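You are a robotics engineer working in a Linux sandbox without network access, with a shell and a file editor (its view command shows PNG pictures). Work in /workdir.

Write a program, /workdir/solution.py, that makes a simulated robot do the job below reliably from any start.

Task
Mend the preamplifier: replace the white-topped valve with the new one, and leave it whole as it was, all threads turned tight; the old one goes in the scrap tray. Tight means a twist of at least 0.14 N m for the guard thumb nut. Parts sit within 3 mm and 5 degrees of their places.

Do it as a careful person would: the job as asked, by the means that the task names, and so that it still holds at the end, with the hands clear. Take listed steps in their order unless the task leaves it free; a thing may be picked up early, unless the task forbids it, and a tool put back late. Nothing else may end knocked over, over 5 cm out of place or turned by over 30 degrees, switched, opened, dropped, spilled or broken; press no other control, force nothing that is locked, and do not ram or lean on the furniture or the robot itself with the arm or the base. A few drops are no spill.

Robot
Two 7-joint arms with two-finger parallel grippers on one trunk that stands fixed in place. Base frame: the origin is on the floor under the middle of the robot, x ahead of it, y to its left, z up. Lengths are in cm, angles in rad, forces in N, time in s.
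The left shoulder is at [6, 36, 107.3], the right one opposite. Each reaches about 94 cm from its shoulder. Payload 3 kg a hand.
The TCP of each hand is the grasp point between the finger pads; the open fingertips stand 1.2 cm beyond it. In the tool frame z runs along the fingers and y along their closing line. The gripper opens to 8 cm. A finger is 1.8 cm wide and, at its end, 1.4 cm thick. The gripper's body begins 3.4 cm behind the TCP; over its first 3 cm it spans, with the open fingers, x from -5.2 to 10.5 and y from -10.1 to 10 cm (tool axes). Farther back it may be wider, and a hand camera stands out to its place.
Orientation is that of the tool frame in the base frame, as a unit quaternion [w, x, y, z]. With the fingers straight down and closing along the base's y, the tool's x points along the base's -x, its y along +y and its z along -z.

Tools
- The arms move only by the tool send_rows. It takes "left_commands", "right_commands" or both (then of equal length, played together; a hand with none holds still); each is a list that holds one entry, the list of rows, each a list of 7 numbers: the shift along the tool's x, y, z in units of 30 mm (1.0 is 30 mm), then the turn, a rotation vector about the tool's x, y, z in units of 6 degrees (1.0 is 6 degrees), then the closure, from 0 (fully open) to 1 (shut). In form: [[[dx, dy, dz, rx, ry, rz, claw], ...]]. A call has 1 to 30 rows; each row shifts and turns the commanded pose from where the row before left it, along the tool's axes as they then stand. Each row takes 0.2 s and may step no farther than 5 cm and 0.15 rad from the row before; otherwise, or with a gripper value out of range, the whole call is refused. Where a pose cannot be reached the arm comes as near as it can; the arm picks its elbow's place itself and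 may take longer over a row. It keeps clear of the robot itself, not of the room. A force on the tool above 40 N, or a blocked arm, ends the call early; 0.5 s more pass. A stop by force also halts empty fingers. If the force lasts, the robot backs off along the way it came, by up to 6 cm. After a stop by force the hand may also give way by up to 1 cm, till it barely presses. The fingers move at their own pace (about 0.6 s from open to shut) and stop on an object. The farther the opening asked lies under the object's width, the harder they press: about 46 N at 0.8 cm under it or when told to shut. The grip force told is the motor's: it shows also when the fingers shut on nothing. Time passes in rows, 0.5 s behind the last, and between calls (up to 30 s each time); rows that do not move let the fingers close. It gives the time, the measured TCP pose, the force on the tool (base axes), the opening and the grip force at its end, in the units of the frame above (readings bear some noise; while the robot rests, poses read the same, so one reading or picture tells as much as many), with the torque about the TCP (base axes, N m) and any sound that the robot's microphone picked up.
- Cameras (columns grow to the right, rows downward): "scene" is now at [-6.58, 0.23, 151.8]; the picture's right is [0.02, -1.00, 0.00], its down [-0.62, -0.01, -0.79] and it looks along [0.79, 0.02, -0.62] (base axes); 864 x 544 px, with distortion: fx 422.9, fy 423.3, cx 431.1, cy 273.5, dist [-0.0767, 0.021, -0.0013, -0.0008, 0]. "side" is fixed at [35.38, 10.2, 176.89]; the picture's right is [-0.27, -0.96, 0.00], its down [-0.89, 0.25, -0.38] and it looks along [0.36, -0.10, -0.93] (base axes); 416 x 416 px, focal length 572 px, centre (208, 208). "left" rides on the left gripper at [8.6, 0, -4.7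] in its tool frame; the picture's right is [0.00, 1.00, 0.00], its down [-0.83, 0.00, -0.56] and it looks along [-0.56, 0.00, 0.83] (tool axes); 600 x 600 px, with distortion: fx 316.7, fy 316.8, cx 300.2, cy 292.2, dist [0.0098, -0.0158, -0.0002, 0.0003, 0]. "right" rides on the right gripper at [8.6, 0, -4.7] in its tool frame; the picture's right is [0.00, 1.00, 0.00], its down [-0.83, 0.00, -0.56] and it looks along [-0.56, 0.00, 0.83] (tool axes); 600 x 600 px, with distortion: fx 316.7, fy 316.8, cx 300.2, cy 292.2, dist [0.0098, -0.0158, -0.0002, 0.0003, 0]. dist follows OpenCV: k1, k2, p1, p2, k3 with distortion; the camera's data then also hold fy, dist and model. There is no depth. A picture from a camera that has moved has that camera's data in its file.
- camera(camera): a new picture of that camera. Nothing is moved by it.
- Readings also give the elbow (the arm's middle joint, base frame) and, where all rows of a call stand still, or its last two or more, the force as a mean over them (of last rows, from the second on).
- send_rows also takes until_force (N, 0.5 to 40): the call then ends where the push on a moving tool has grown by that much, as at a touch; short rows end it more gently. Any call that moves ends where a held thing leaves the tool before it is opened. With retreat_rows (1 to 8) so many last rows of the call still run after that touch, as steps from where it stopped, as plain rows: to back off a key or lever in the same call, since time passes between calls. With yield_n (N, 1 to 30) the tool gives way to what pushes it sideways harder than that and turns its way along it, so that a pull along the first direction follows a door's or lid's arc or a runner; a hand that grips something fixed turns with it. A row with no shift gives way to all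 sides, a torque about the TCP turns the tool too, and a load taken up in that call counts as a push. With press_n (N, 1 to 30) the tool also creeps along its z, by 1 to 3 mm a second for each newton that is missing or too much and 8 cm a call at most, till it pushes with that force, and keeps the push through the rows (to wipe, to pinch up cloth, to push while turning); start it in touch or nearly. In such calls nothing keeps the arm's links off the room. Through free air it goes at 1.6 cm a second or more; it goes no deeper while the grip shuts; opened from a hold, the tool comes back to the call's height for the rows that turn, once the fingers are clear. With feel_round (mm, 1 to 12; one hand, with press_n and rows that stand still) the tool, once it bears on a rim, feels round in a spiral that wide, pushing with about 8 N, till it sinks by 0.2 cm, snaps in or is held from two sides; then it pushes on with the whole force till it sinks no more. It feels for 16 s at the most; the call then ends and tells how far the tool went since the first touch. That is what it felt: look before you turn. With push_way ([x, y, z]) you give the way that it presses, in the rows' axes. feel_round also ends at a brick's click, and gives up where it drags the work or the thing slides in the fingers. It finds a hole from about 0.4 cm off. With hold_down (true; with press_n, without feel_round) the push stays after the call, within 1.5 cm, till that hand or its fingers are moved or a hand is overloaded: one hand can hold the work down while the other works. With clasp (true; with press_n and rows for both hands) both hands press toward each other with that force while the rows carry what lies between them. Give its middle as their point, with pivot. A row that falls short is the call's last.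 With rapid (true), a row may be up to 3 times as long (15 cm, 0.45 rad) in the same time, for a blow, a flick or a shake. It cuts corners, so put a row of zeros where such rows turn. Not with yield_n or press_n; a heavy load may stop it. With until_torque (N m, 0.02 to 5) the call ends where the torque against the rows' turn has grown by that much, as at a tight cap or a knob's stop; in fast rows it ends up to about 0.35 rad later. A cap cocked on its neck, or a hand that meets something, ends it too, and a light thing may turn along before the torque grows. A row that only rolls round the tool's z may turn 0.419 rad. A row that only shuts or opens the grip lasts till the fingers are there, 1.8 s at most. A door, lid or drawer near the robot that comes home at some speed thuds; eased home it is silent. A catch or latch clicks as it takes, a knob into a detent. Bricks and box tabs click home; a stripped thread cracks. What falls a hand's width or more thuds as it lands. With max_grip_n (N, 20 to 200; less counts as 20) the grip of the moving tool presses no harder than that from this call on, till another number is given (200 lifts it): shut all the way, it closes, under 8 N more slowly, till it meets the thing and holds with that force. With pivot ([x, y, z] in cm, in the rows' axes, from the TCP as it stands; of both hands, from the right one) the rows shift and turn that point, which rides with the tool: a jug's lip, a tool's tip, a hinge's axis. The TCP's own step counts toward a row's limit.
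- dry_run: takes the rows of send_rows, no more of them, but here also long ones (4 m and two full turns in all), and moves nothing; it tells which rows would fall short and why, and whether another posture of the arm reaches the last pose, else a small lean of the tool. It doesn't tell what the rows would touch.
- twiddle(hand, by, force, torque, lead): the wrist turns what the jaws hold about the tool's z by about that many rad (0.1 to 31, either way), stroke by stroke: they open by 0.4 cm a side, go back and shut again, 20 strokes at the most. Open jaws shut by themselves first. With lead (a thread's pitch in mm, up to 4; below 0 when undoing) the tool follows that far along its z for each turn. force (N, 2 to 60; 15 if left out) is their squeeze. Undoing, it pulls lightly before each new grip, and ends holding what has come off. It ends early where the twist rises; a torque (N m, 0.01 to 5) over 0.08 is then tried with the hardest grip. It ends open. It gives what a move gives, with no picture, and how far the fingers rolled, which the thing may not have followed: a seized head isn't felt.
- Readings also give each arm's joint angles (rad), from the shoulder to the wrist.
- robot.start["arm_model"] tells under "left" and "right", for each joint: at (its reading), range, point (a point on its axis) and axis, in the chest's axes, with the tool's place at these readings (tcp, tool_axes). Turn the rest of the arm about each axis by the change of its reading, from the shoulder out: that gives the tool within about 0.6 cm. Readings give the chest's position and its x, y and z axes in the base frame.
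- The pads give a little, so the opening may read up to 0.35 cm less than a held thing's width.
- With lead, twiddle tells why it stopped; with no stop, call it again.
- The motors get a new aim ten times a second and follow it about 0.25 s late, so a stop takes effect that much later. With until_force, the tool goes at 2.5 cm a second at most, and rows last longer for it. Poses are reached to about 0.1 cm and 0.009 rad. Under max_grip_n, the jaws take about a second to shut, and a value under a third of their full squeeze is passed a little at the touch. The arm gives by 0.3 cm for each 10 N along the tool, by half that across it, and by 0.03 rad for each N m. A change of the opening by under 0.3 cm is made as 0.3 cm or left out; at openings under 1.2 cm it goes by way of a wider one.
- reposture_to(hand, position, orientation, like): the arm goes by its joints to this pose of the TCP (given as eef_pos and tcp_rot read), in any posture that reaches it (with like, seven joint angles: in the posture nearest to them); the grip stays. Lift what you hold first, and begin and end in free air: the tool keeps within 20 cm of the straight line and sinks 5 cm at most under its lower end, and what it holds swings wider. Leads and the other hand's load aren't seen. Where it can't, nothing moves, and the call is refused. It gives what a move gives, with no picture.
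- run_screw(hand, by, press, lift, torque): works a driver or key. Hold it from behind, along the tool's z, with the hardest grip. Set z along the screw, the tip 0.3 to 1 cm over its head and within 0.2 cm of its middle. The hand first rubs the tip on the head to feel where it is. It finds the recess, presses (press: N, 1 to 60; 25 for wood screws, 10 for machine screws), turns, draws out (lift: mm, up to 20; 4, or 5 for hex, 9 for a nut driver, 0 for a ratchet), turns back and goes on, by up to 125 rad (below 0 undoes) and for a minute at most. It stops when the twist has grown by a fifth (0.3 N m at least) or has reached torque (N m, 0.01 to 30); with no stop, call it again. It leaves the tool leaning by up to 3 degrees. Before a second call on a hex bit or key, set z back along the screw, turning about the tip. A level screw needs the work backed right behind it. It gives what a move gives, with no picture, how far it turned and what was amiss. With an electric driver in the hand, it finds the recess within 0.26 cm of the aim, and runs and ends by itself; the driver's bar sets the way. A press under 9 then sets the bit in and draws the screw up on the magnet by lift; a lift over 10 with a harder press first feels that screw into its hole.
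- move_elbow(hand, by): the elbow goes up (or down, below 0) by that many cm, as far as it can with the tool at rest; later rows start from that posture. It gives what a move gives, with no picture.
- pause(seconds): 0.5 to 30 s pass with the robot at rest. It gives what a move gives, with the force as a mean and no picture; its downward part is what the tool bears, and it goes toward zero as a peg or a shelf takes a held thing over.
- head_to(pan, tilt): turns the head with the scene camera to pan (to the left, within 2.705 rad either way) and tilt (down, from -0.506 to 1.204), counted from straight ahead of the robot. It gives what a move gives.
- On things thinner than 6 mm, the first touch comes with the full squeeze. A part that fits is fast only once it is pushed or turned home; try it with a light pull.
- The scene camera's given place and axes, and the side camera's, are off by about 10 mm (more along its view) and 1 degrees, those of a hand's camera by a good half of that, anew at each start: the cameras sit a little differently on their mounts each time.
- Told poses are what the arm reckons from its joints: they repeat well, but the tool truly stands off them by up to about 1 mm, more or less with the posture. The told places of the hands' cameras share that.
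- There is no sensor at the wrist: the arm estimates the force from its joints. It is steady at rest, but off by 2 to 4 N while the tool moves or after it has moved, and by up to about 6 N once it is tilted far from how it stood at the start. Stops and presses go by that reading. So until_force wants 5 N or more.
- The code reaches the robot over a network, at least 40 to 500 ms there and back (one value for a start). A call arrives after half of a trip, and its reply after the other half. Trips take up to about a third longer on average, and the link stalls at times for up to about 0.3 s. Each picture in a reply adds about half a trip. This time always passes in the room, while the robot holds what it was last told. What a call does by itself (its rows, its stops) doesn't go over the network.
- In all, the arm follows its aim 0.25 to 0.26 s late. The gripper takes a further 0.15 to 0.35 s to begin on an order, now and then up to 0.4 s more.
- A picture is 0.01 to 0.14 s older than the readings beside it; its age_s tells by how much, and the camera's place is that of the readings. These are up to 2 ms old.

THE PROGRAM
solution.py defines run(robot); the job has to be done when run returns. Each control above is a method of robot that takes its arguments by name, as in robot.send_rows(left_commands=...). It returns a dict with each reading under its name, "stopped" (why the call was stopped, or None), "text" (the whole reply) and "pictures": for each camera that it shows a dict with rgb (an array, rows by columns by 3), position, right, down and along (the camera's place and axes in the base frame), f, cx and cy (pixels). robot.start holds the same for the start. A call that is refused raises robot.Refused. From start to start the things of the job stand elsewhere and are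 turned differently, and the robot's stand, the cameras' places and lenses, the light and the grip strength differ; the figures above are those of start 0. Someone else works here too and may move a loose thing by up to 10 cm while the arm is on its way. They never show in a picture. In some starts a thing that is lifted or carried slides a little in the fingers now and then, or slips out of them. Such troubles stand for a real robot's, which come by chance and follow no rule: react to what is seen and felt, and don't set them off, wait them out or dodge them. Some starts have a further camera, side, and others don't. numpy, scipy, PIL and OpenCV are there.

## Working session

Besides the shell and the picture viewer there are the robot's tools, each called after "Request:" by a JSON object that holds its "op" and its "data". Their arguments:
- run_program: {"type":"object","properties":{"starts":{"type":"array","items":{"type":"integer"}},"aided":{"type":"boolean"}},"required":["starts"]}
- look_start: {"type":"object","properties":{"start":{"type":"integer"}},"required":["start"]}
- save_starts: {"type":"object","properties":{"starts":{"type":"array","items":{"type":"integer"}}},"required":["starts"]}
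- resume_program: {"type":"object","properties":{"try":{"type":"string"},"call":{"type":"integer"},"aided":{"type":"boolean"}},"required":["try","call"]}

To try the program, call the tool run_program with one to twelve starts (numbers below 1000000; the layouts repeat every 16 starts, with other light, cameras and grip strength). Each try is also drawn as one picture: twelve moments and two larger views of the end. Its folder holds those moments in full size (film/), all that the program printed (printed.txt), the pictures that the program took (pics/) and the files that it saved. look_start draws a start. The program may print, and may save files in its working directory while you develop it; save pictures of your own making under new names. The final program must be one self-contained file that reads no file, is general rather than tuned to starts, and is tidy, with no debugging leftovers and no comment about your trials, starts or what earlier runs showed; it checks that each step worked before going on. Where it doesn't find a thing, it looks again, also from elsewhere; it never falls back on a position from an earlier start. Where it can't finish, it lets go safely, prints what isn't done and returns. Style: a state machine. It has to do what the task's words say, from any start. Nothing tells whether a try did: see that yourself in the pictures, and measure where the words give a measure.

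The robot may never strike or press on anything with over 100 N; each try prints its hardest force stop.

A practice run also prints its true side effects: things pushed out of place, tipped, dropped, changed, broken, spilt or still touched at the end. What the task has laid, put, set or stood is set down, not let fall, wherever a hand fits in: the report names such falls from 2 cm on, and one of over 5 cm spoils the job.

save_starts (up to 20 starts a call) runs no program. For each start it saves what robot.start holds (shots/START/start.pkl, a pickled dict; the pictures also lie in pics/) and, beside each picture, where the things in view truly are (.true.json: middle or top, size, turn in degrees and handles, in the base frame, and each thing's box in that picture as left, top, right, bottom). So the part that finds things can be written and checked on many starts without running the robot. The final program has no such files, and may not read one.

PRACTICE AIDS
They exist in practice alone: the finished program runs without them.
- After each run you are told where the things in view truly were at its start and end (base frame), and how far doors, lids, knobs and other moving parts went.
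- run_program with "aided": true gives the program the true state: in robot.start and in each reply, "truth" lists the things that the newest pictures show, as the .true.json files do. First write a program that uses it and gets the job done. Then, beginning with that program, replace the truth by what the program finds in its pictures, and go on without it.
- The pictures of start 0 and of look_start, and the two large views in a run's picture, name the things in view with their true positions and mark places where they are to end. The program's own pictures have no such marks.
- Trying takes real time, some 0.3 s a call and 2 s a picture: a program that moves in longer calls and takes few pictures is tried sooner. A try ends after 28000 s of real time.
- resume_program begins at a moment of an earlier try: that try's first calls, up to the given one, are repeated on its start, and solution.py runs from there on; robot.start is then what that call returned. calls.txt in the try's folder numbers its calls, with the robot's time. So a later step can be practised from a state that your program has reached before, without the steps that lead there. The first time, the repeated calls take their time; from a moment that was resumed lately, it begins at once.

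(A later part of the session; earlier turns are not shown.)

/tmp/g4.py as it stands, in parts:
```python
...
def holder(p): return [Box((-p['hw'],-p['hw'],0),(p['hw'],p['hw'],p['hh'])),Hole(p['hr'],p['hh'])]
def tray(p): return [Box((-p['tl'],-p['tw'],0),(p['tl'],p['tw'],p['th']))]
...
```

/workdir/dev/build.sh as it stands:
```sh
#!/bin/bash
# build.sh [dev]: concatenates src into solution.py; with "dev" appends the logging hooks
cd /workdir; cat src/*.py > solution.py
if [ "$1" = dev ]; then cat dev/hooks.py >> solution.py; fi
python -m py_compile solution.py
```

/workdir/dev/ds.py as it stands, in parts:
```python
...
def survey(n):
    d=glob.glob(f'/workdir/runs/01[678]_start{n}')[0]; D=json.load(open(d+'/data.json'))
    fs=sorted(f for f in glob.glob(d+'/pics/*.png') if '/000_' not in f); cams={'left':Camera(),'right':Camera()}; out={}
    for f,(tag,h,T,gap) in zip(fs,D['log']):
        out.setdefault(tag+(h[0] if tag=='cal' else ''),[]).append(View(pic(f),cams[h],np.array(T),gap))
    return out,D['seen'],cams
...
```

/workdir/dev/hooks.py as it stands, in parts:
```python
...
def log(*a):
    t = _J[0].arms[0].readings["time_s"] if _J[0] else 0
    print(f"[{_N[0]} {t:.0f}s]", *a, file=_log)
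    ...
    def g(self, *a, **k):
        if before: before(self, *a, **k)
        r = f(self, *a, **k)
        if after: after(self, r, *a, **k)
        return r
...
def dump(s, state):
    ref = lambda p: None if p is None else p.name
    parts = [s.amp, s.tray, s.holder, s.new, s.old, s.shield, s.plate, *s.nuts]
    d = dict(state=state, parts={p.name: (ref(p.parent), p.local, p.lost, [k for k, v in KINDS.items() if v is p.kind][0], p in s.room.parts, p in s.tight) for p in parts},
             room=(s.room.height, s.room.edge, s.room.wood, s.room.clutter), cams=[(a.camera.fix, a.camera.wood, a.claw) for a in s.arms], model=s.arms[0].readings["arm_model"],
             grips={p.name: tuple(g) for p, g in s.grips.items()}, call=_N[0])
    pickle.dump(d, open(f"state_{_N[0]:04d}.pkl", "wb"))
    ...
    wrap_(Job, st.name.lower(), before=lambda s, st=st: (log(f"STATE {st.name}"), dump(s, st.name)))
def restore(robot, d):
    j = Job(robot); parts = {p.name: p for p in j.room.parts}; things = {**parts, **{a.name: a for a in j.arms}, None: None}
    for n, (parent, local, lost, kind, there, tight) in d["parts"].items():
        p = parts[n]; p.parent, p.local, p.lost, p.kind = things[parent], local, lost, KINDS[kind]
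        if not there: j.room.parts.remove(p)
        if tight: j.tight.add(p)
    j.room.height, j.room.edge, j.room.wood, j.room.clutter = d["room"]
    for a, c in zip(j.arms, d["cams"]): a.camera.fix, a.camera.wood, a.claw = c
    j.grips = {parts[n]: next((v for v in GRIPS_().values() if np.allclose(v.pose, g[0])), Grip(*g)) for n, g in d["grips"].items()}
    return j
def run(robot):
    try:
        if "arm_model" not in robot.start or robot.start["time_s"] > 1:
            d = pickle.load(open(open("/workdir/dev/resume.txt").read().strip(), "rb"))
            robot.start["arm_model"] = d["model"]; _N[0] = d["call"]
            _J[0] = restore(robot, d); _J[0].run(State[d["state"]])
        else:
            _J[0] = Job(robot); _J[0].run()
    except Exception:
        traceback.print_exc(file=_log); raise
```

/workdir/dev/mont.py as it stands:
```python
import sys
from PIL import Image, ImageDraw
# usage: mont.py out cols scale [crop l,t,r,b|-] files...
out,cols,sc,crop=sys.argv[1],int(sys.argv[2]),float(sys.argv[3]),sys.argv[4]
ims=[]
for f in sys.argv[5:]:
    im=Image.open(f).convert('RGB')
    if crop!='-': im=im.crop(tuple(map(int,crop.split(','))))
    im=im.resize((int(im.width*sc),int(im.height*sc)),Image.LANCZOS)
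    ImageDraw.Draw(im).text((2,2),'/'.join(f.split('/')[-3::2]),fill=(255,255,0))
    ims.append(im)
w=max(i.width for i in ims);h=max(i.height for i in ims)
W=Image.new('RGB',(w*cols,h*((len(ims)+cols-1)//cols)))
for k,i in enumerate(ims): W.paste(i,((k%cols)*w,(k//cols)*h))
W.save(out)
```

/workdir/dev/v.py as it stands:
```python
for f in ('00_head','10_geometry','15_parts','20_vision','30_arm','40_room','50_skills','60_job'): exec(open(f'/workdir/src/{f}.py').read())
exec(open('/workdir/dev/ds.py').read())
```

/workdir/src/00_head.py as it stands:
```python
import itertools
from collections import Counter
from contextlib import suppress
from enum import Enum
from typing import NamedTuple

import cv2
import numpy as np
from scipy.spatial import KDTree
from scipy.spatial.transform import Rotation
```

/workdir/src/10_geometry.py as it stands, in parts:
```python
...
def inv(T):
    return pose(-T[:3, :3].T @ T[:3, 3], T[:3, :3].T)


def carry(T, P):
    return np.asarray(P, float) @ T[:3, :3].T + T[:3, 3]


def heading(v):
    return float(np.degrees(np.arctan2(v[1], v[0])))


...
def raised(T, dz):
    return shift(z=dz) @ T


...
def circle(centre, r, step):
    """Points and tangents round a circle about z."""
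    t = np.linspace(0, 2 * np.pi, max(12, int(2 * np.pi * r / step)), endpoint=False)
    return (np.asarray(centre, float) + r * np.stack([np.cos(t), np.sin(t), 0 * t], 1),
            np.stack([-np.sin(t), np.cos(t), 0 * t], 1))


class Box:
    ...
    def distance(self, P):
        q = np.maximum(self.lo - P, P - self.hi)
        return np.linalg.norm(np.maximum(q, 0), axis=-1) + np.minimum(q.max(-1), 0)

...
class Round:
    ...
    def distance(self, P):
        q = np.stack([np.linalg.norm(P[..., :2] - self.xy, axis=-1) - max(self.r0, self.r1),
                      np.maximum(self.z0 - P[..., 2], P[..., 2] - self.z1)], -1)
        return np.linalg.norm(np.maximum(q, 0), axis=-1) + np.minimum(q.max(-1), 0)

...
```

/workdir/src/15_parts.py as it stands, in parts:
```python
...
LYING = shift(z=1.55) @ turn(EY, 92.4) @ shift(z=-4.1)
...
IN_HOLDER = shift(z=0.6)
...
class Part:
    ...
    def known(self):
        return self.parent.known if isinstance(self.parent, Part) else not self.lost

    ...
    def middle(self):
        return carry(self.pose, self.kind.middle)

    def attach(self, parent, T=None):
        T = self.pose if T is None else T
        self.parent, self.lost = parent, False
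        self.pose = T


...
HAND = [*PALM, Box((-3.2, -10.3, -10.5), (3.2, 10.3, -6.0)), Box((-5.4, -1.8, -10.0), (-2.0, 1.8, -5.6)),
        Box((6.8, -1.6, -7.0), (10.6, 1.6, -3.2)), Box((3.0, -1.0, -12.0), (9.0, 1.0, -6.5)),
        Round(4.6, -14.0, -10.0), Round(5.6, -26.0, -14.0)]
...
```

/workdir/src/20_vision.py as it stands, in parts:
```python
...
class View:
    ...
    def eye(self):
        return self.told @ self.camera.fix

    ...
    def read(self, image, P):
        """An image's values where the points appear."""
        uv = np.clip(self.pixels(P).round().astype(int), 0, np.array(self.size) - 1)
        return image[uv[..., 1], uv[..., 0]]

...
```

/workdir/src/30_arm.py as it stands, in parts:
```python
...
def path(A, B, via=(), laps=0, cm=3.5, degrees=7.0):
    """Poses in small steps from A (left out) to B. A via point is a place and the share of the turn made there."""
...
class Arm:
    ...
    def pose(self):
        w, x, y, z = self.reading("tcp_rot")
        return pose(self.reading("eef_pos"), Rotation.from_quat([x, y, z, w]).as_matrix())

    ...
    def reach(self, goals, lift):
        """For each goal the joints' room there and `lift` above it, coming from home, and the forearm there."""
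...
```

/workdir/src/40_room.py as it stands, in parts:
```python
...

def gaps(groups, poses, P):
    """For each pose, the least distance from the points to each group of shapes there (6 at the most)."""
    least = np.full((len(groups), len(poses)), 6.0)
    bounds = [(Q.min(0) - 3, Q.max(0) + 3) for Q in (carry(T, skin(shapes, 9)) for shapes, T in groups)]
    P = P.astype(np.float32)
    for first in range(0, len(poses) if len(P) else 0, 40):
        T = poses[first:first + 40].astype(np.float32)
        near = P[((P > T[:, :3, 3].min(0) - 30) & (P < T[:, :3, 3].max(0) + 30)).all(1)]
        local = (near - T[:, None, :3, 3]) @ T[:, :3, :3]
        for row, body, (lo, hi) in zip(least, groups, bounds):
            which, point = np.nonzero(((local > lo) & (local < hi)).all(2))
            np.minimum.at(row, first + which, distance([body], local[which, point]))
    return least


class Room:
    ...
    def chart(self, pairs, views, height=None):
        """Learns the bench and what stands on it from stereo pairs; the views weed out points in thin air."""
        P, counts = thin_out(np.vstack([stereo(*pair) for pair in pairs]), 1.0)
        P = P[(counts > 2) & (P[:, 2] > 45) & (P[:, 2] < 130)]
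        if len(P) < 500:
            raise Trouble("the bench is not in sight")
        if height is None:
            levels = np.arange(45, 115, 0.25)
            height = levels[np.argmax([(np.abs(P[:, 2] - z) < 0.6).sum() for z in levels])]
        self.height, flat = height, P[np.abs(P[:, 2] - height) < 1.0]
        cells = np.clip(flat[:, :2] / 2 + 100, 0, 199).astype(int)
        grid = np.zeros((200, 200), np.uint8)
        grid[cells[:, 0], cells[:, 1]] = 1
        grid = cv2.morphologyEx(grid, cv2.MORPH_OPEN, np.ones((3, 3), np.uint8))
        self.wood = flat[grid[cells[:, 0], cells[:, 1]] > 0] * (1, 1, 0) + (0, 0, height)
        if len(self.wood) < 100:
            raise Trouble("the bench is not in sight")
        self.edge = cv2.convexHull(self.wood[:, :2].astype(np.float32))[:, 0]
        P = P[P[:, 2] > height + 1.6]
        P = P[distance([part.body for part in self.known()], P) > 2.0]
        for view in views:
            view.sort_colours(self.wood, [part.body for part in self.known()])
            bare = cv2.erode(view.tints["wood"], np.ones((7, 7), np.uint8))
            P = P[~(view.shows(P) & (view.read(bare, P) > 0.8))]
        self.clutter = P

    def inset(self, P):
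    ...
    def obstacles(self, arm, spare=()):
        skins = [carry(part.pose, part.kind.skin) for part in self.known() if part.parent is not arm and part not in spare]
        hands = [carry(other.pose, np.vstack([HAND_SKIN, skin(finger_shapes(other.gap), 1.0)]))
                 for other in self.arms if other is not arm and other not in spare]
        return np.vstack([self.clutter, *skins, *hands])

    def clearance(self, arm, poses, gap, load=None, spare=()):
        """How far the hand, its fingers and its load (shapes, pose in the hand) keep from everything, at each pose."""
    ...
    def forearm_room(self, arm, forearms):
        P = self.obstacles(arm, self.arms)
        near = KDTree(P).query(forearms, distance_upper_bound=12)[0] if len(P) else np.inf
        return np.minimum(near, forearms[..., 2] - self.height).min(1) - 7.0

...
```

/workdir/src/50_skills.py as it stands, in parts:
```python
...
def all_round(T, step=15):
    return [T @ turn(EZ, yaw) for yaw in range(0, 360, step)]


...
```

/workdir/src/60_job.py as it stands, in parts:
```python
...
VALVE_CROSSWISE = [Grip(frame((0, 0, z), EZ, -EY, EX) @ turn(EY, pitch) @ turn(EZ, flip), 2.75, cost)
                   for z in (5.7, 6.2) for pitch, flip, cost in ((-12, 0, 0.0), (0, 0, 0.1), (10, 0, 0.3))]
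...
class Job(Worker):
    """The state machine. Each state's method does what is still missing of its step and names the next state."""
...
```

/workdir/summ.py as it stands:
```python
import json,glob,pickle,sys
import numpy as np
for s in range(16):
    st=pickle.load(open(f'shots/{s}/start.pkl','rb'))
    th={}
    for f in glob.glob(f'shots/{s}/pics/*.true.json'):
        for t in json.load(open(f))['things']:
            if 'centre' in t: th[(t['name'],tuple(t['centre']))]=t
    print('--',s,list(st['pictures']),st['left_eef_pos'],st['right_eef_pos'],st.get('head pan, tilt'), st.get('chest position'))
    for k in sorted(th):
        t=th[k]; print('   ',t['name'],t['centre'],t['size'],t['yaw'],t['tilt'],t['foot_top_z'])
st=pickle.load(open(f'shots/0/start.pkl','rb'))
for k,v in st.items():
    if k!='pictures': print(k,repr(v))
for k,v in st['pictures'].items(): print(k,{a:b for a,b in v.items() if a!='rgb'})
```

View /workdir/runs/019_start5/film.png

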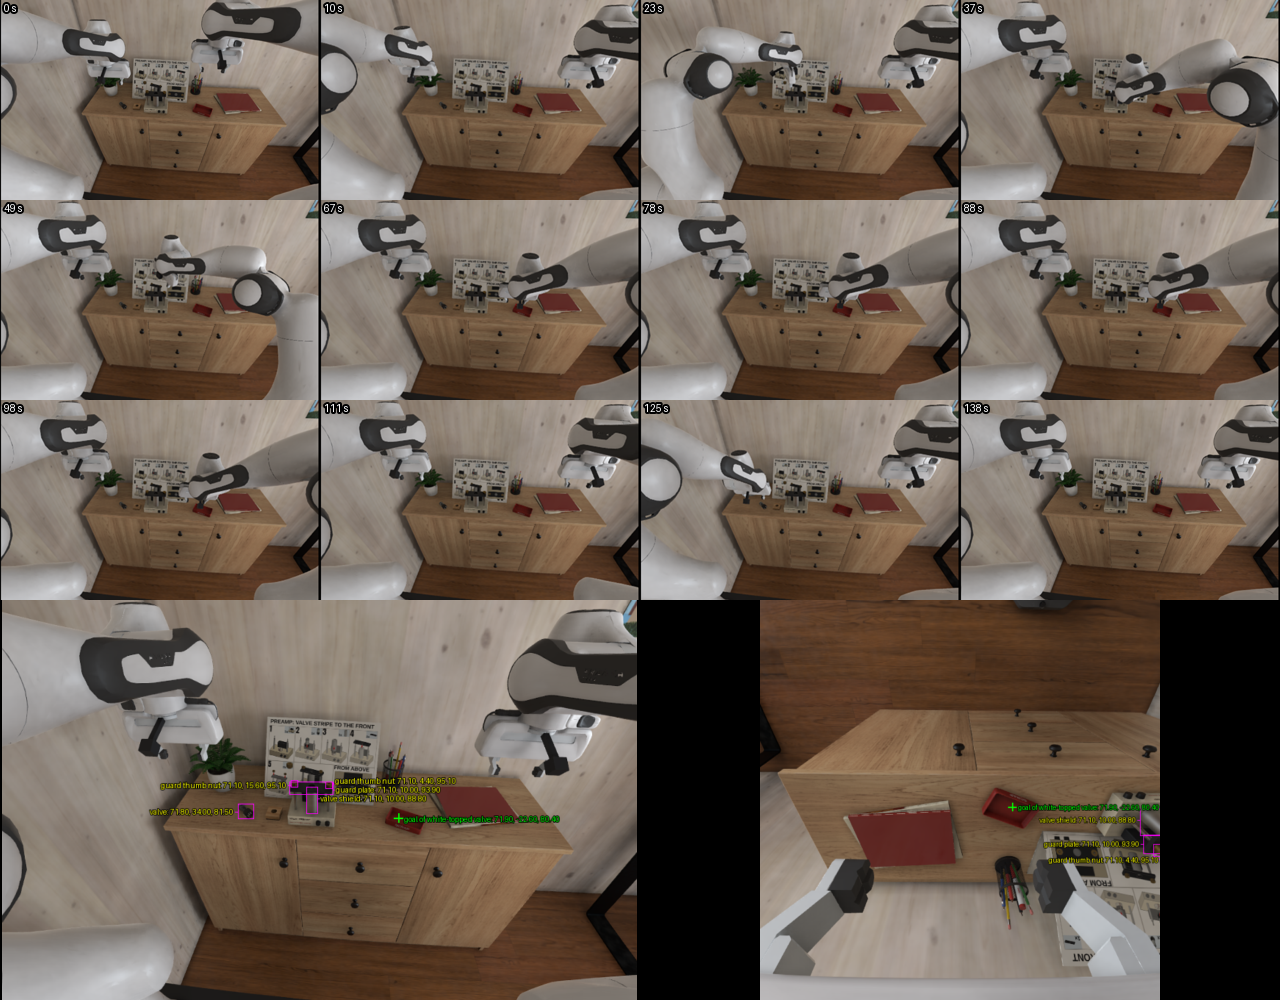

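```bash
cd /workdir; cat > dev/off.py <<'EOF'
"""offline harness: exec sources + hooks' restore with a fake robot"""
import glob, pickle, os, sys
_src = "".join(open(f).read() for f in sorted(glob.glob("/workdir/src/*.py")))
exec(compile(_src, "/tmp/_src.py", "exec")); open("/tmp/_src.py", "w").write(_src)
np.set_printoptions(suppress=True, precision=2, linewidth=200)
KINDS = {k: v for k, v in globals().items() if isinstance(v, Kind)}
GRIPS_ = lambda: {f"{k}": v for k, v in globals().items() if isinstance(v, Grip)}
_h = open("/workdir/dev/hooks.py").read()
exec(_h[_h.index("def restore("):_h.index("def run(robot)")])
class Fake:
    class Refused(Exception): pass
    def __init__(s, n): s.start = pickle.load(open(f"/workdir/shots/{n % 16}/start.pkl", "rb"))
def load(path, n=None):
    n = int(path.split("start")[1].split("/")[0]) if n is None else n
    j = restore(Fake(n), pickle.load(open(path, "rb")))
    for a in j.arms: put(a, a.home, a.home_joints)
    return j
def put(a, T, q):
    x, y, z, w = Rotation.from_matrix(T[:3, :3]).as_quat()
    a.readings.update({f"{a.name}_eef_pos": T[:3, 3], f"{a.name}_tcp_rot": [w, x, y, z], f"{a.name}_joint angles": q})
def why(j, arm, poses, gap, lift, spare=()):
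    poses = np.array(poses)
    d = np.linalg.norm(poses[:, :3, 3] - 21 * poses[:, :3, 2] - arm.shoulder, axis=1)
    hand, fingers = j.room.clearance(arm, poses, gap, spare=spare)
    up = j.room.clearance(arm, raised(poses, lift), gap, spare=spare)[0]
    room, fore = arm.reach(poses, lift)
    print(np.column_stack([d, hand, fingers, up, room, j.room.forearm_room(arm, fore)]))
def top(j, out="/tmp/top.png", extra=()):
    im = np.full((900, 1500, 3), 255, np.uint8); f = lambda P: np.stack([750 - P[:, 1] * 10, 900 - (P[:, 0] - 35) * 10], 1).astype(int)
    for u, v in f(j.room.wood): cv2.circle(im, (u, v), 2, (200, 220, 235), -1)
    cv2.polylines(im, [f(j.room.edge)], True, (0, 0, 0))
    for (u, v), z in sorted(zip(f(j.room.clutter).tolist(), j.room.clutter[:, 2]), key=lambda t: -t[1]): cv2.circle(im, (u, v), 2, (int(min(255, (z - 80) * 8)), 0, int(max(0, 255 - (z - 80) * 8))), -1)
    for p in j.room.known():
        for u, v in f(carry(p.pose, p.kind.skin)): cv2.circle(im, (u, v), 1, (0, 150, 0), -1)
    for P in extra:
        for u, v in f(P): cv2.circle(im, (u, v), 1, (255, 160, 0), -1)
    cv2.imwrite(out, im)
EOF
cat > /tmp/a.py <<'EOF'
exec(open("/workdir/dev/off.py").read())
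j = load("/workdir/runs/019_start5/state_0034.pkl")
L, R = j.arms
print(j.new.pose)
why(j, L, [j.new.pose @ g.pose for g in VALVE_CROSSWISE], 4.55, 4, [j.new, R])
why(j, L, [g @ VALVE_CROSSWISE[0].pose for g in all_round(j.holder.pose @ IN_HOLDER)], 4.55, 4, [j.new, R])
top(j)
EOF
python /tmp/a.py
```

```text
[[-0.03 -0.72  0.7  69.  ]
 [-0.03  0.7   0.72 31.04]
 [-1.    0.   -0.04 81.7 ]
 [ 0.    0.    0.    1.  ]]
[[70.85  0.42  0.08 -0.81  0.93  4.54]
 [67.73  0.18  0.24 -1.55  1.01 15.43]
 [65.26  0.95  0.17 -0.52  1.04 14.34]
 [71.22  0.1   0.06 -0.85  0.92  4.48]
 [68.08  0.18  0.22 -1.42  1.   15.41]
 [65.6   0.58  0.15 -0.83  1.04 14.31]]
[[49.8   0.01  1.34 -0.09 -1.    2.2 ]
 [51.73 -0.38  1.23 -0.55 -1.    4.76]
 [55.18 -1.29  1.27 -1.81 -1.    3.43]
 [59.67 -1.84  1.35 -1.84 -1.   10.44]
 [64.73 -2.23  1.51 -2.24  0.92  4.75]
 [69.91 -2.24  1.8  -3.5   0.8   1.34]
 [74.89 -5.47  2.58 -5.5   0.61 -2.6 ]
 [79.38 -3.88  1.98 -2.97 -1.   -5.88]
 [83.19 -2.93  1.54 -1.82 -1.   -4.7 ]
 [86.16 -5.08  1.41 -4.45 -1.   16.44]
 [88.17 -5.39  1.29 -5.07 -1.    4.85]
 [89.17 -5.03  1.24 -5.18 -1.   -3.4 ]
 [89.12 -4.4   1.28 -4.9  -1.   -0.48]
 [88.01 -3.92  1.55 -5.21 -1.    7.14]
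 [85.89 -4.29  2.16 -3.06 -1.   17.73]
 [82.84 -4.63  2.53 -4.56 -1.    0.09]
 [78.95 -5.17  3.1  -4.72  0.08 -4.29]
 [74.4  -2.37  3.13 -4.15  0.65  0.37]
 [69.39  0.33  3.13 -0.5   0.83 10.12]
 [64.2   2.18  3.13  4.05  0.95 10.54]
 [59.18  2.18  3.12  6.    1.01 11.  ]
 [54.77  2.18  2.68  6.    0.68 11.48]
 [51.46  2.18  2.27  6.    0.3  11.9 ]
 [49.71  0.99  1.74  1.84 -1.   12.15]]
```

View /tmp/top.png

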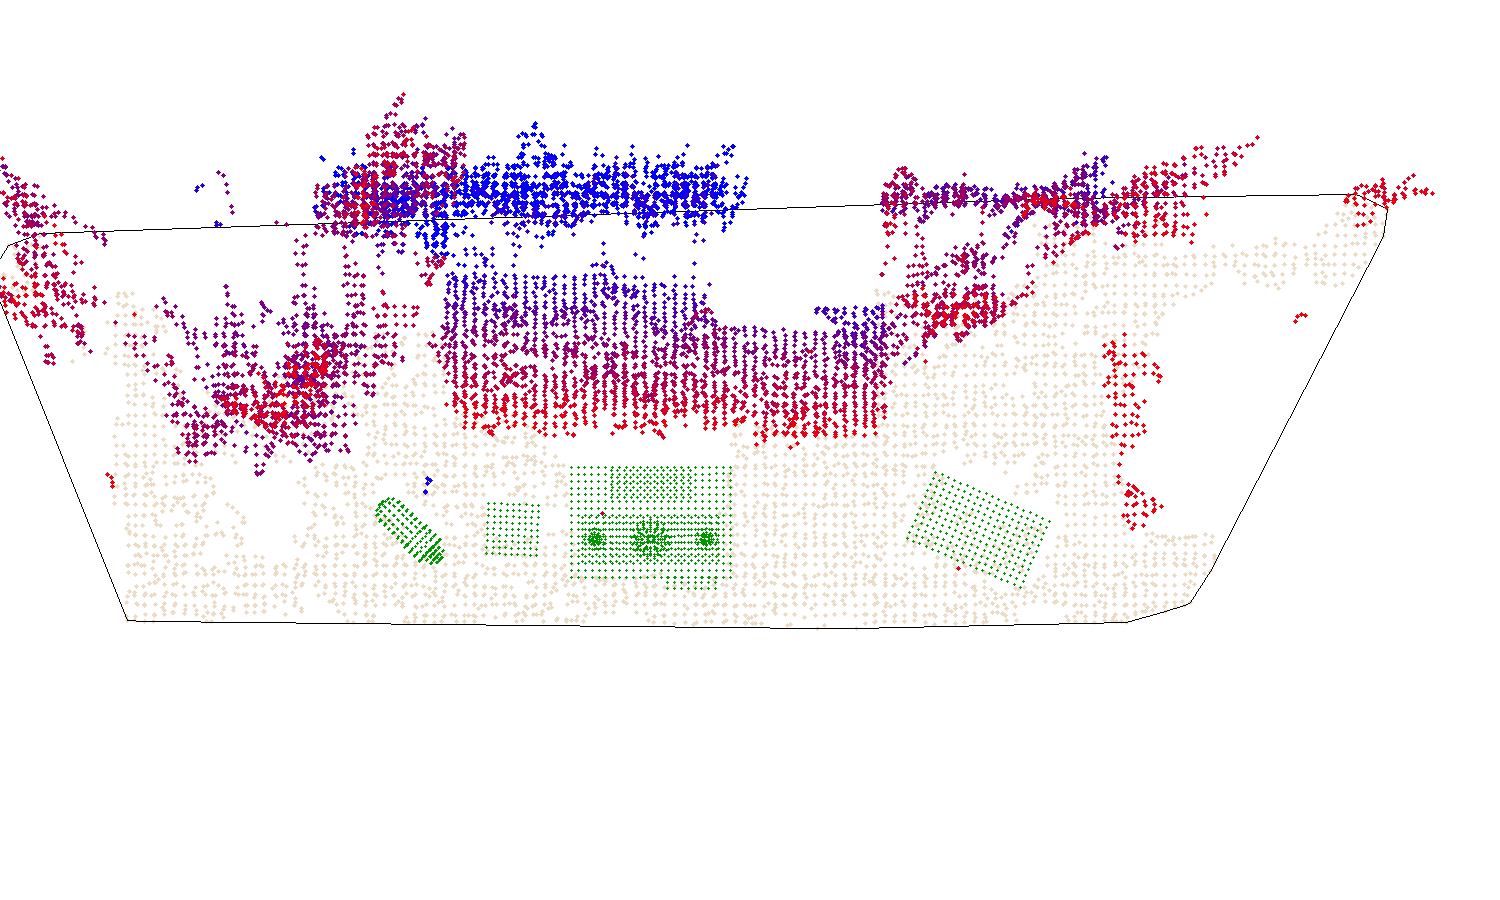

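```bash
cd /workdir; python - <<'EOF'
import re
p="src/40_room.py"; s=open(p).read()
s=s.replace('''def gaps(groups''','''def without_specks(P, link=2.0, least=25):
    """The points that belong to a cluster of some size."""
    pairs = KDTree(P).query_pairs(link, output_type="ndarray")
    cluster = connected_components(coo_matrix((np.ones(len(pairs)), pairs.T), (len(P),) * 2), directed=False)[1]
    return P[np.bincount(cluster)[cluster] >= least]


def gaps(groups''')
s=s.replace("        self.clutter = P\n","        self.clutter = without_specks(P) if len(P) else P\n")
open(p,"w").write(s)
p="src/00_head.py"; s=open(p).read()
s=s.replace("from scipy.spatial import KDTree","from scipy.sparse import coo_matrix\nfrom scipy.sparse.csgraph import connected_components\nfrom scipy.spatial import KDTree")
open(p,"w").write(s)
EOF
cat > dev/lg.sh <<'EOF'
#!/bin/bash
# lg.sh RUN [from_call] [to_call] [v]: compact log
f=$(ls -d /workdir/runs/$1*)/log.txt
awk -v a=${2:-0} -v b=${3:-99999} '{n=$1; gsub(/\[/,"",n); if ($1 !~ /^\[/ || (n+0>=a && n+0<=b)) print}' $f | if [ "$4" = v ]; then grep -v " camera  " | sed -E 's/ q=\[[^]]*\]//; s/ cpu=0\.[0-9]//; s/send_rows/rows/; s/  +/ /g'; elif [ "$4" = q ]; then cat; else grep -v "^\[[0-9]* [0-9]*s\]     [lr] " | sed -E 's/  +/ /g'; fi | cut -c1-${W:-210}
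EOF
chmod +x dev/lg.sh; dev/build.sh dev
```

```text
(no output)
```

Request:
{"op": "run_program", "data": {"starts": [5], "aided": true}}

```text
start 5: the program ran to its end; ended at 137 s after 83 calls; force stops 0; side effects: none; picture: runs/020_start5/film.png
truly, at the start (base frame, cm): guard plate middle [71.1, 10.0, 93.9], turned -90.0 degrees; valve middle [71.8, 34.0, 81.5], turned 119.0 degrees; valve shield middle [71.1, 10.0, 88.8], turned -90.0 degrees; guard thumb nut middle [71.1, 15.6, 95.1], turned -90.0 degrees; guard thumb nut middle [71.1, 4.4, 95.1], turned -90.0 degrees; white-topped valve middle [71.1, 10.0, 88.7], turned -90.0 degrees; scrap tray top [71.9, -22.6, 80.4], turned -113.0 degrees; valve holder middle [72.1, 23.8, 81.0], turned -92.0 degrees; valve preamplifier middle [72.3, 10.0, 87.7], turned -90.0 degrees
truly, at the end (base frame, cm): guard plate middle [71.1, 10.0, 93.9], turned -90.0 degrees; valve middle [71.8, 34.0, 81.5], turned 119.0 degrees; valve shield middle [71.1, 10.0, 88.8], turned -90.0 degrees; guard thumb nut middle [71.1, 15.6, 95.1], turned -90.0 degrees; guard thumb nut middle [71.1, 4.4, 95.1], turned -90.0 degrees; white-topped valve middle [71.1, 10.0, 88.7], turned -90.0 degrees; scrap tray top [71.9, -22.6, 80.4], turned -113.0 degrees
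truly, parts that move: top sideboard drawer slides from 0 (shut) to 308 (open) mm: 0 at the start, 0 to 0 on the way, 0 at the end
Trying to stand the new valve in the holder: no grip suits the new valve
Trying to stand the new valve in the holder: no grip suits the new valve
Trying to stand the new valve in the holder: no grip suits the new valve
Trying to stand the new valve in the holder: no grip suits the new valve
Trying to stand the new valve in the holder: no grip suits the new valve
Trying to stand the new valve in the holder: no grip suits the new valve
Trying to stand the new valve in the holder: no grip suits the new valve
Trying to stand the new valve in the holder: no grip suits the new valve
Not done: stand the new valve in the holder; undo the thumb nuts; take off the guard plate; take off the shield; put the old valve in the scrap tray; fit the new valve; put the shield back; put the guard plate back; tighten the thumb nuts; check the work
```

```bash
cd /workdir; cat > /tmp/a.py <<'EOF'
exec(open("/workdir/dev/off.py").read())
j = load("/workdir/runs/020_start5/state_0034.pkl")
L, R = j.arms
P = j.room.clutter; d = np.linalg.norm(P[:, :2] - j.new.middle[:2], axis=1)
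print(P[d < 9])
why(j, L, [j.new.pose @ g.pose for g in VALVE_CROSSWISE], 4.55, 4, [j.new, R])
for g in VALVE_CROSSWISE[:3]:
    T = raised(j.new.pose @ g.pose, 4); O = j.room.obstacles(L, [j.new, R]); dd = distance([(HAND, T)], O); k = dd.argsort()[:3]; print(T[:3,3], T[:3,2], T[:3,0], O[k], carry(inv(T), O[k]))
top(j)
EOF
python /tmp/a.py
```

```text
[]
[[70.78  0.44  0.08 -0.59  0.93 16.26]
 [67.68  0.41  0.24  0.26  1.01 15.43]
 [65.24  0.94  0.17 -0.21  1.05 14.35]
 [71.14  0.01  0.06 -0.87  0.92 16.24]
 [68.02  0.3   0.22  0.1   1.   15.41]
 [65.57  0.59  0.15 -0.21  1.04 14.32]]
[72.92 35.12 85.48] [-0.17 -0.18 -0.97] [ 0.67  0.7  -0.25] [[80.47 42.51 94.55]
 [80.66 42.6  93.52]
 [80.55 43.08 93.72]] [[  7.97   0.36 -11.41]
 [  8.41   0.44 -10.47]
 [  8.62   0.02 -10.73]]
[72.92 35.12 85.48] [-0.03 -0.03 -1.  ] [ 0.69  0.72 -0.04] [[80.29 40.31 92.33]
 [79.87 40.39 93.27]
 [79.79 40.14 92.77]] [[ 8.54  1.75 -7.21]
 [ 8.27  1.39 -8.14]
 [ 8.06  1.51 -7.63]]
[72.92 35.12 85.48] [ 0.09  0.1  -0.99] [0.68 0.72 0.13] [[79.87 40.39 93.27]
 [79.79 40.14 92.77]
 [80.29 40.31 92.33]] [[ 9.56  1.39 -6.58]
 [ 9.26  1.51 -6.12]
 [ 9.67  1.75 -5.62]]
```

```bash
cd /workdir; ls runs/020_start5/pics | head -8; python dev/mont.py /tmp/m.png 2 1 - runs/020_start5/pics/003_left.png runs/020_start5/pics/004_left.png
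```

```text
000_left.json
000_left.png
000_right.json
000_right.png
000_scene.json
000_scene.png
000_side.json
000_side.pngTraceback (most recent call last):
  File "/workdir/dev/mont.py", line 7, in <module>
    im=Image.open(f).convert('RGB')
       ~~~~~~~~~~^^^
    fp = builtins.open(filename, "rb")
FileNotFoundError: [Errno 2] No such file or directory: 'runs/020_start5/pics/004_left.png'
```

View /tmp/m.png

```text
The path /tmp/m.png does not exist. Please provide a valid path.
```

```bash
cd /workdir; cat dev/ds.py | head -40; cat /tmp/f1.py | head -40; python summ.py 2>/dev/null | head -20 | cut -c1-200
```

```text
# dataset access (dev only)
import glob,json,os
from PIL import Image
np.set_printoptions(suppress=True,precision=2,linewidth=170)
def edges_near(v,uv,n,w): return nearest_edges(slopes(v,uv,n,w)) if len(uv) else (np.zeros(0),np.zeros(0))
def compare(v,bodies,others,w):
    P,uv,n,g=outline(v,bodies,others); return (P,g,*edges_near(v,uv,n,w))
def pic(path):
    path=path.replace('.png','').replace('.json','')
    d=json.load(open(path+'.json')); d['rgb']=np.array(Image.open(path+'.png').convert('RGB')); return d
class Cam:
    def __init__(s): s.fix=np.eye(4)
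def survey(n):
    d=glob.glob(f'/workdir/runs/01[678]_start{n}')[0]; D=json.load(open(d+'/data.json'))
    fs=sorted(f for f in glob.glob(d+'/pics/*.png') if '/000_' not in f); cams={'left':Camera(),'right':Camera()}; out={}
    for f,(tag,h,T,gap) in zip(fs,D['log']):
        out.setdefault(tag+(h[0] if tag=='cal' else ''),[]).append(View(pic(f),cams[h],np.array(T),gap))
    return out,D['seen'],cams
def save(ims,cols,f='/tmp/a.png'):
    h=max(i.shape[0] for i in ims); w=max(i.shape[1] for i in ims); W=np.zeros((h*((len(ims)+cols-1)//cols),w*cols,3),np.uint8)
    for k,i in enumerate(ims): W[k//cols*h:k//cols*h+i.shape[0],k%cols*w:k%cols*w+i.shape[1]]=i if i.ndim==3 else i[...,None]
    Image.fromarray(W).save(f)
def draw(v,bodies,others=(),s=1,crop=None,w=2.5,gain=1.3):
    P,g,off,st=compare(v,bodies,others,w); im=cv2.resize(np.clip(v.rgb*gain,0,255).astype(np.uint8),None,fx=s,fy=s,interpolation=cv2.INTER_CUBIC)
    for p,o,k in zip(v.pixels(P),off,st): cv2.circle(im,tuple(np.round((p+.5)*s-.5).astype(int).tolist()),1,(0,255,0) if abs(o)<1 and k>6 else (255,0,0),-1)
    if crop is not None and np.ndim(crop)==0:
        c=np.clip(v.pixels(P).mean(0),crop/2,600-crop/2).astype(int) if len(P) else np.array([300,300]); crop=(*(c-crop//2),*(c+crop//2))
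    return im if crop is None else im[int(crop[1]*s):int(crop[3]*s),int(crop[0]*s):int(crop[2]*s)]
def dimfit(cases,par,free,widths=(3,2,2),damp=5):
    """cases: [(view, par->bodies, others)]; numeric fit of shape parameters"""
    for w in widths:
        Js=[];rs=[];ws=[]
        for v,f,others in cases:
            def pts(p):
                out=[]
                for sh,T in f(p):
                    loc=carry(inv(T),v.eye[:3,3])
                    for s in sh:
                        for P,D in s.outline(loc,.3): out.append((carry(T,P),D@T[:3,:3].T))
                return out
exec(open('/workdir/dev/v.py').read())
import pickle,time
cal=pickle.load(open('/tmp/cal.pkl','rb')); TH=pickle.load(open('/tmp/things.pkl','rb'))
riders=[(PLATE.shapes,shift(z=13.42)),(SHIELD.shapes,shift(z=4.45)),(NUT.shapes,shift(0,5.6,14.4)),(NUT.shapes,shift(0,-5.6,14.4))]
for n in range(16,32):
    V,seen,cams=survey(n); s=np.array([*seen['valve shield']['centre'][:2],80]); t=time.time()
    P=stereo(*V['first']); P=P[(P[:,2]>50)&(P[:,2]<110)]
    h,e=np.histogram(P[:,2],np.arange(50,110,.25)); z=e[np.convolve(h,np.ones(5),'same').argmax()]+.125; B=P[np.abs(P[:,2]-z)<1][::20]
    for v in V['first']: v.sort_colours(B)
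    lo,hi=np.percentile(B,1,axis=0),np.percentile(B,99,axis=0)
    places=lattice(np.arange(lo[0],hi[0],.7),np.arange(lo[1],hi[1],.7),[z])
    T,r=search(V['first'],AMP,places,[],riders); out=f"{n} z={z:.1f} amp r={r:.2f} err={T[:3,3]-s} yaw {heading(T[:3,0]):.1f} t={time.time()-t:.1f}"
    for h in cams: cams[h].fix=cal[n][0][h]
    A=cal[n][1]['l']; o=[(AMP.shapes,A)]+[(sh,A@T) for sh,T in riders]
    vs=[V['left'][0],V['right'][0],V['call'][1],V['call'][3]]; B=lattice(s[0]+np.arange(-7,8,1.),s[1]+np.arange(-45,45,1.),[80])
    for v in vs: v.sort_colours(B,o)
    places=lattice(s[0]+np.arange(-7,28,.5),s[1]+np.arange(-70,50,.5),[80])
    for kind,name,T0 in((HOLDER,'holder',TH[n][1]),(VALVE,'valve',TH[n][0]@LYING),(TRAY,'tray',TH[n][2])):
        t=time.time(); T,r=search(vs,kind,places,o); e=apart(T,T0) if T is not None else (99,99)
        T2,r2=search(vs,kind,places[np.linalg.norm(places-carry(T0,kind.middle),axis=1)>6],o)
        out+=f" | {name} r={r:.2f} ({r2:.2f}) e={e[0]:.2f},{e[1]:.0f} t={time.time()-t:.1f}"
    out+=' | false '+' '.join(f"{search(vs,k,places,o)[1]:.2f}" for k in(NUT,PLATE,SHIELD))
    print(out,flush=True)
-- 0 ['scene', 'right', 'left', 'side'] [58.99, 34.84, 112.26] [53.74, -19.84, 116.05] [0.023, 0.663] [0.02, -0.01, 107.31]
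    fern [93.0, 43.0, 91.9] [23.5, 23.5, 23.8] -90.0 0 [80.0, 103.8]
    guard plate [76.1, 5.0, 93.9] [13.6, 4.4, 1.0] -90.0 0 [93.4, 94.4]
    guard thumb nut [76.1, -0.6, 95.1] [2.1, 2.0, 1.5] -90.0 0 [94.4, 95.9]
    guard thumb nut [76.1, 10.6, 95.1] [2.1, 2.0, 1.5] -90.0 0 [94.4, 95.9]
    scrap tray [77.2, -16.3, 81.2] [12.5, 7.5, 2.4] -98.0 0 [80.0, 82.4]
    valve [73.6, 22.3, 81.5] [3.2, 3.2, 8.2] 145.0 93 [79.5, 83.6]
    valve holder [78.5, 18.8, 81.0] [5.0, 5.0, 2.0] -71.0 0 [80.0, 82.0]
    valve shield [76.1, 5.0, 88.8] [3.9, 3.8, 8.7] -90.0 0 [84.4, 93.1]
    white-topped valve [76.1, 5.0, 88.7] [3.2, 3.2, 8.2] -90.0 0 [84.6, 92.8]
-- 1 ['scene', 'right', 'left', 'side'] [51.0, 35.43, 121.15] [56.35, -4.89, 114.4] [0.12, 0.7] [-0.0, -0.0, 107.3]
    guard plate [66.1, 20.0, 93.9] [13.6, 4.4, 1.0] -90.0 0 [93.4, 94.4]
    guard thumb nut [66.1, 14.4, 95.1] [2.1, 2.0, 1.5] -90.0 0 [94.4, 95.9]
    guard thumb nut [66.1, 25.6, 95.1] [2.1, 2.0, 1.5] -90.0 0 [94.4, 95.9]
    marker pen [90.3, -8.3, 87.1] [13.5, 2.0, 1.8] 17.0 90 [80.4, 93.9]
    pen [87.6, -11.5, 87.5] [14.2, 1.2, 1.0] 29.0 83 [80.3, 94.6]
    pen [89.9, -12.8, 87.5] [14.2, 1.2, 1.0] 91.0 96 [80.3, 94.6]
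    pen [92.5, -8.6, 87.5] [14.2, 1.2, 1.0] -152.0 91 [80.3, 94.6]
    pencil [87.3, -8.4, 88.9] [17.2, 0.8, 0.8] -29.0 83 [80.3, 97.5]
    pencil [92.8, -11.6, 88.9] [17.2, 0.8, 0.8] 150.0 96 [80.3, 97.5]
```

```bash
cd /workdir; cat > /tmp/mk.py <<'EOF'
exec(open("/workdir/dev/off.py").read()); exec(open("/workdir/dev/ds.py").read())
cal=pickle.load(open('/tmp/cal.pkl','rb')); TH=pickle.load(open('/tmp/things.pkl','rb'))
os.makedirs("/workdir/dev/st", exist_ok=True)
for n in range(16, 32):
    V, seen, cams = survey(n)
    for h in cams: cams[h].fix = cal[n][0][h]
    j = Job(Fake(n))
    for p, T in ((j.amp, cal[n][1]['l']), (j.new, TH[n][0] @ LYING), (j.holder, TH[n][1]), (j.tray, TH[n][2])): p.attach(None, T)
    j.room.chart([V['first'], V['left'], V['right']], [v for vs in V.values() for v in vs], 80.0)
    ref = lambda p: None if p is None else p.name
    d = dict(state="STAND_VALVE", parts={p.name: (ref(p.parent), p.local, p.lost, [k for k, v in KINDS.items() if v is p.kind][0], True, False) for p in j.room.parts},
             room=(j.room.height, j.room.edge, j.room.wood, j.room.clutter), cams=[(np.eye(4), None, 0.0)] * 2, grips={})
    pickle.dump(d, open(f"/workdir/dev/st/{n % 16}.pkl", "wb"))
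    top(j, f"/tmp/top{n % 16}.png")
    print(n % 16, len(j.room.clutter), j.amp.pose[:2, 3], j.new.middle[:2], round(heading(j.new.pose[:3, 2])), j.holder.pose[:2, 3], j.tray.pose[:2, 3])
ims = [cv2.resize(cv2.imread(f"/tmp/top{k}.png")[100:780, 50:1350], None, fx=.36, fy=.36, interpolation=cv2.INTER_AREA) for k in range(16)]
cv2.imwrite("/tmp/top.png", np.vstack([np.hstack(ims[r * 4:r * 4 + 4]) for r in range(4)]))
EOF
python /tmp/mk.py
```

```text
0 7075 [76.05  4.91] [73.41 21.94] 72 [78.42 18.71] [ 77.26 -16.19]
1 6654 [66.05 19.95] [69.4  39.42] 179 [69.27 33.83] [ 69.2  -13.94]
2 7171 [76.12  5.02] [81.82 24.94] 157 [74.63 23.66] [ 77.55 -22.29]
3 6517 [76.13 14.86] [74.86 40.72] -149 [84.03 28.58] [ 80.24 -20.13]
4 9126 [76.07  4.94] [78.7  25.59] -168 [78.06 18.27] [ 78.34 -14.92]
5 6659 [71.08  9.92] [71.59 33.7 ] 46 [72.11 23.72] [ 71.83 -22.8 ]
6 6272 [71.13  9.9 ] [71.6  20.41] -17 [73.11 26.17] [ 83.92 -18.79]
7 7864 [66.07  9.8 ] [65.69 -6.78] -164 [63.63 23.27] [ 74.51 -22.77]
8 5843 [76.06 15.  ] [77.31 40.02] 85 [78.97 29.36] [ 78.36 -19.25]
9 6859 [71.02 -0.02] [71.93 26.59] -38 [73.48 13.56] [ 72.48 -24.48]
10 6221 [71.02 10.01] [67.65 26.47] -127 [72.57 25.09] [ 79.22 -18.29]
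11 6310 [60.99 14.97] [57.11 34.98] -122 [65.71 31.65] [ 64.02 -20.29]
12 7647 [76.04 10.04] [75.  32.6] -176 [77.3  23.82] [ 75.85 -13.89]
13 6611 [71.07 15.17] [68.77 39.61] 9 [75.46 31.79] [ 73.64 -19.71]
14 5736 [71.1   5.04] [67.23 29.22] -175 [71.53 19.18] [ 70.62 -17.07]
15 7611 [76.06  5.06] [84.03 19.92] -129 [75.87 23.31] [ 75.45 -17.08]
```

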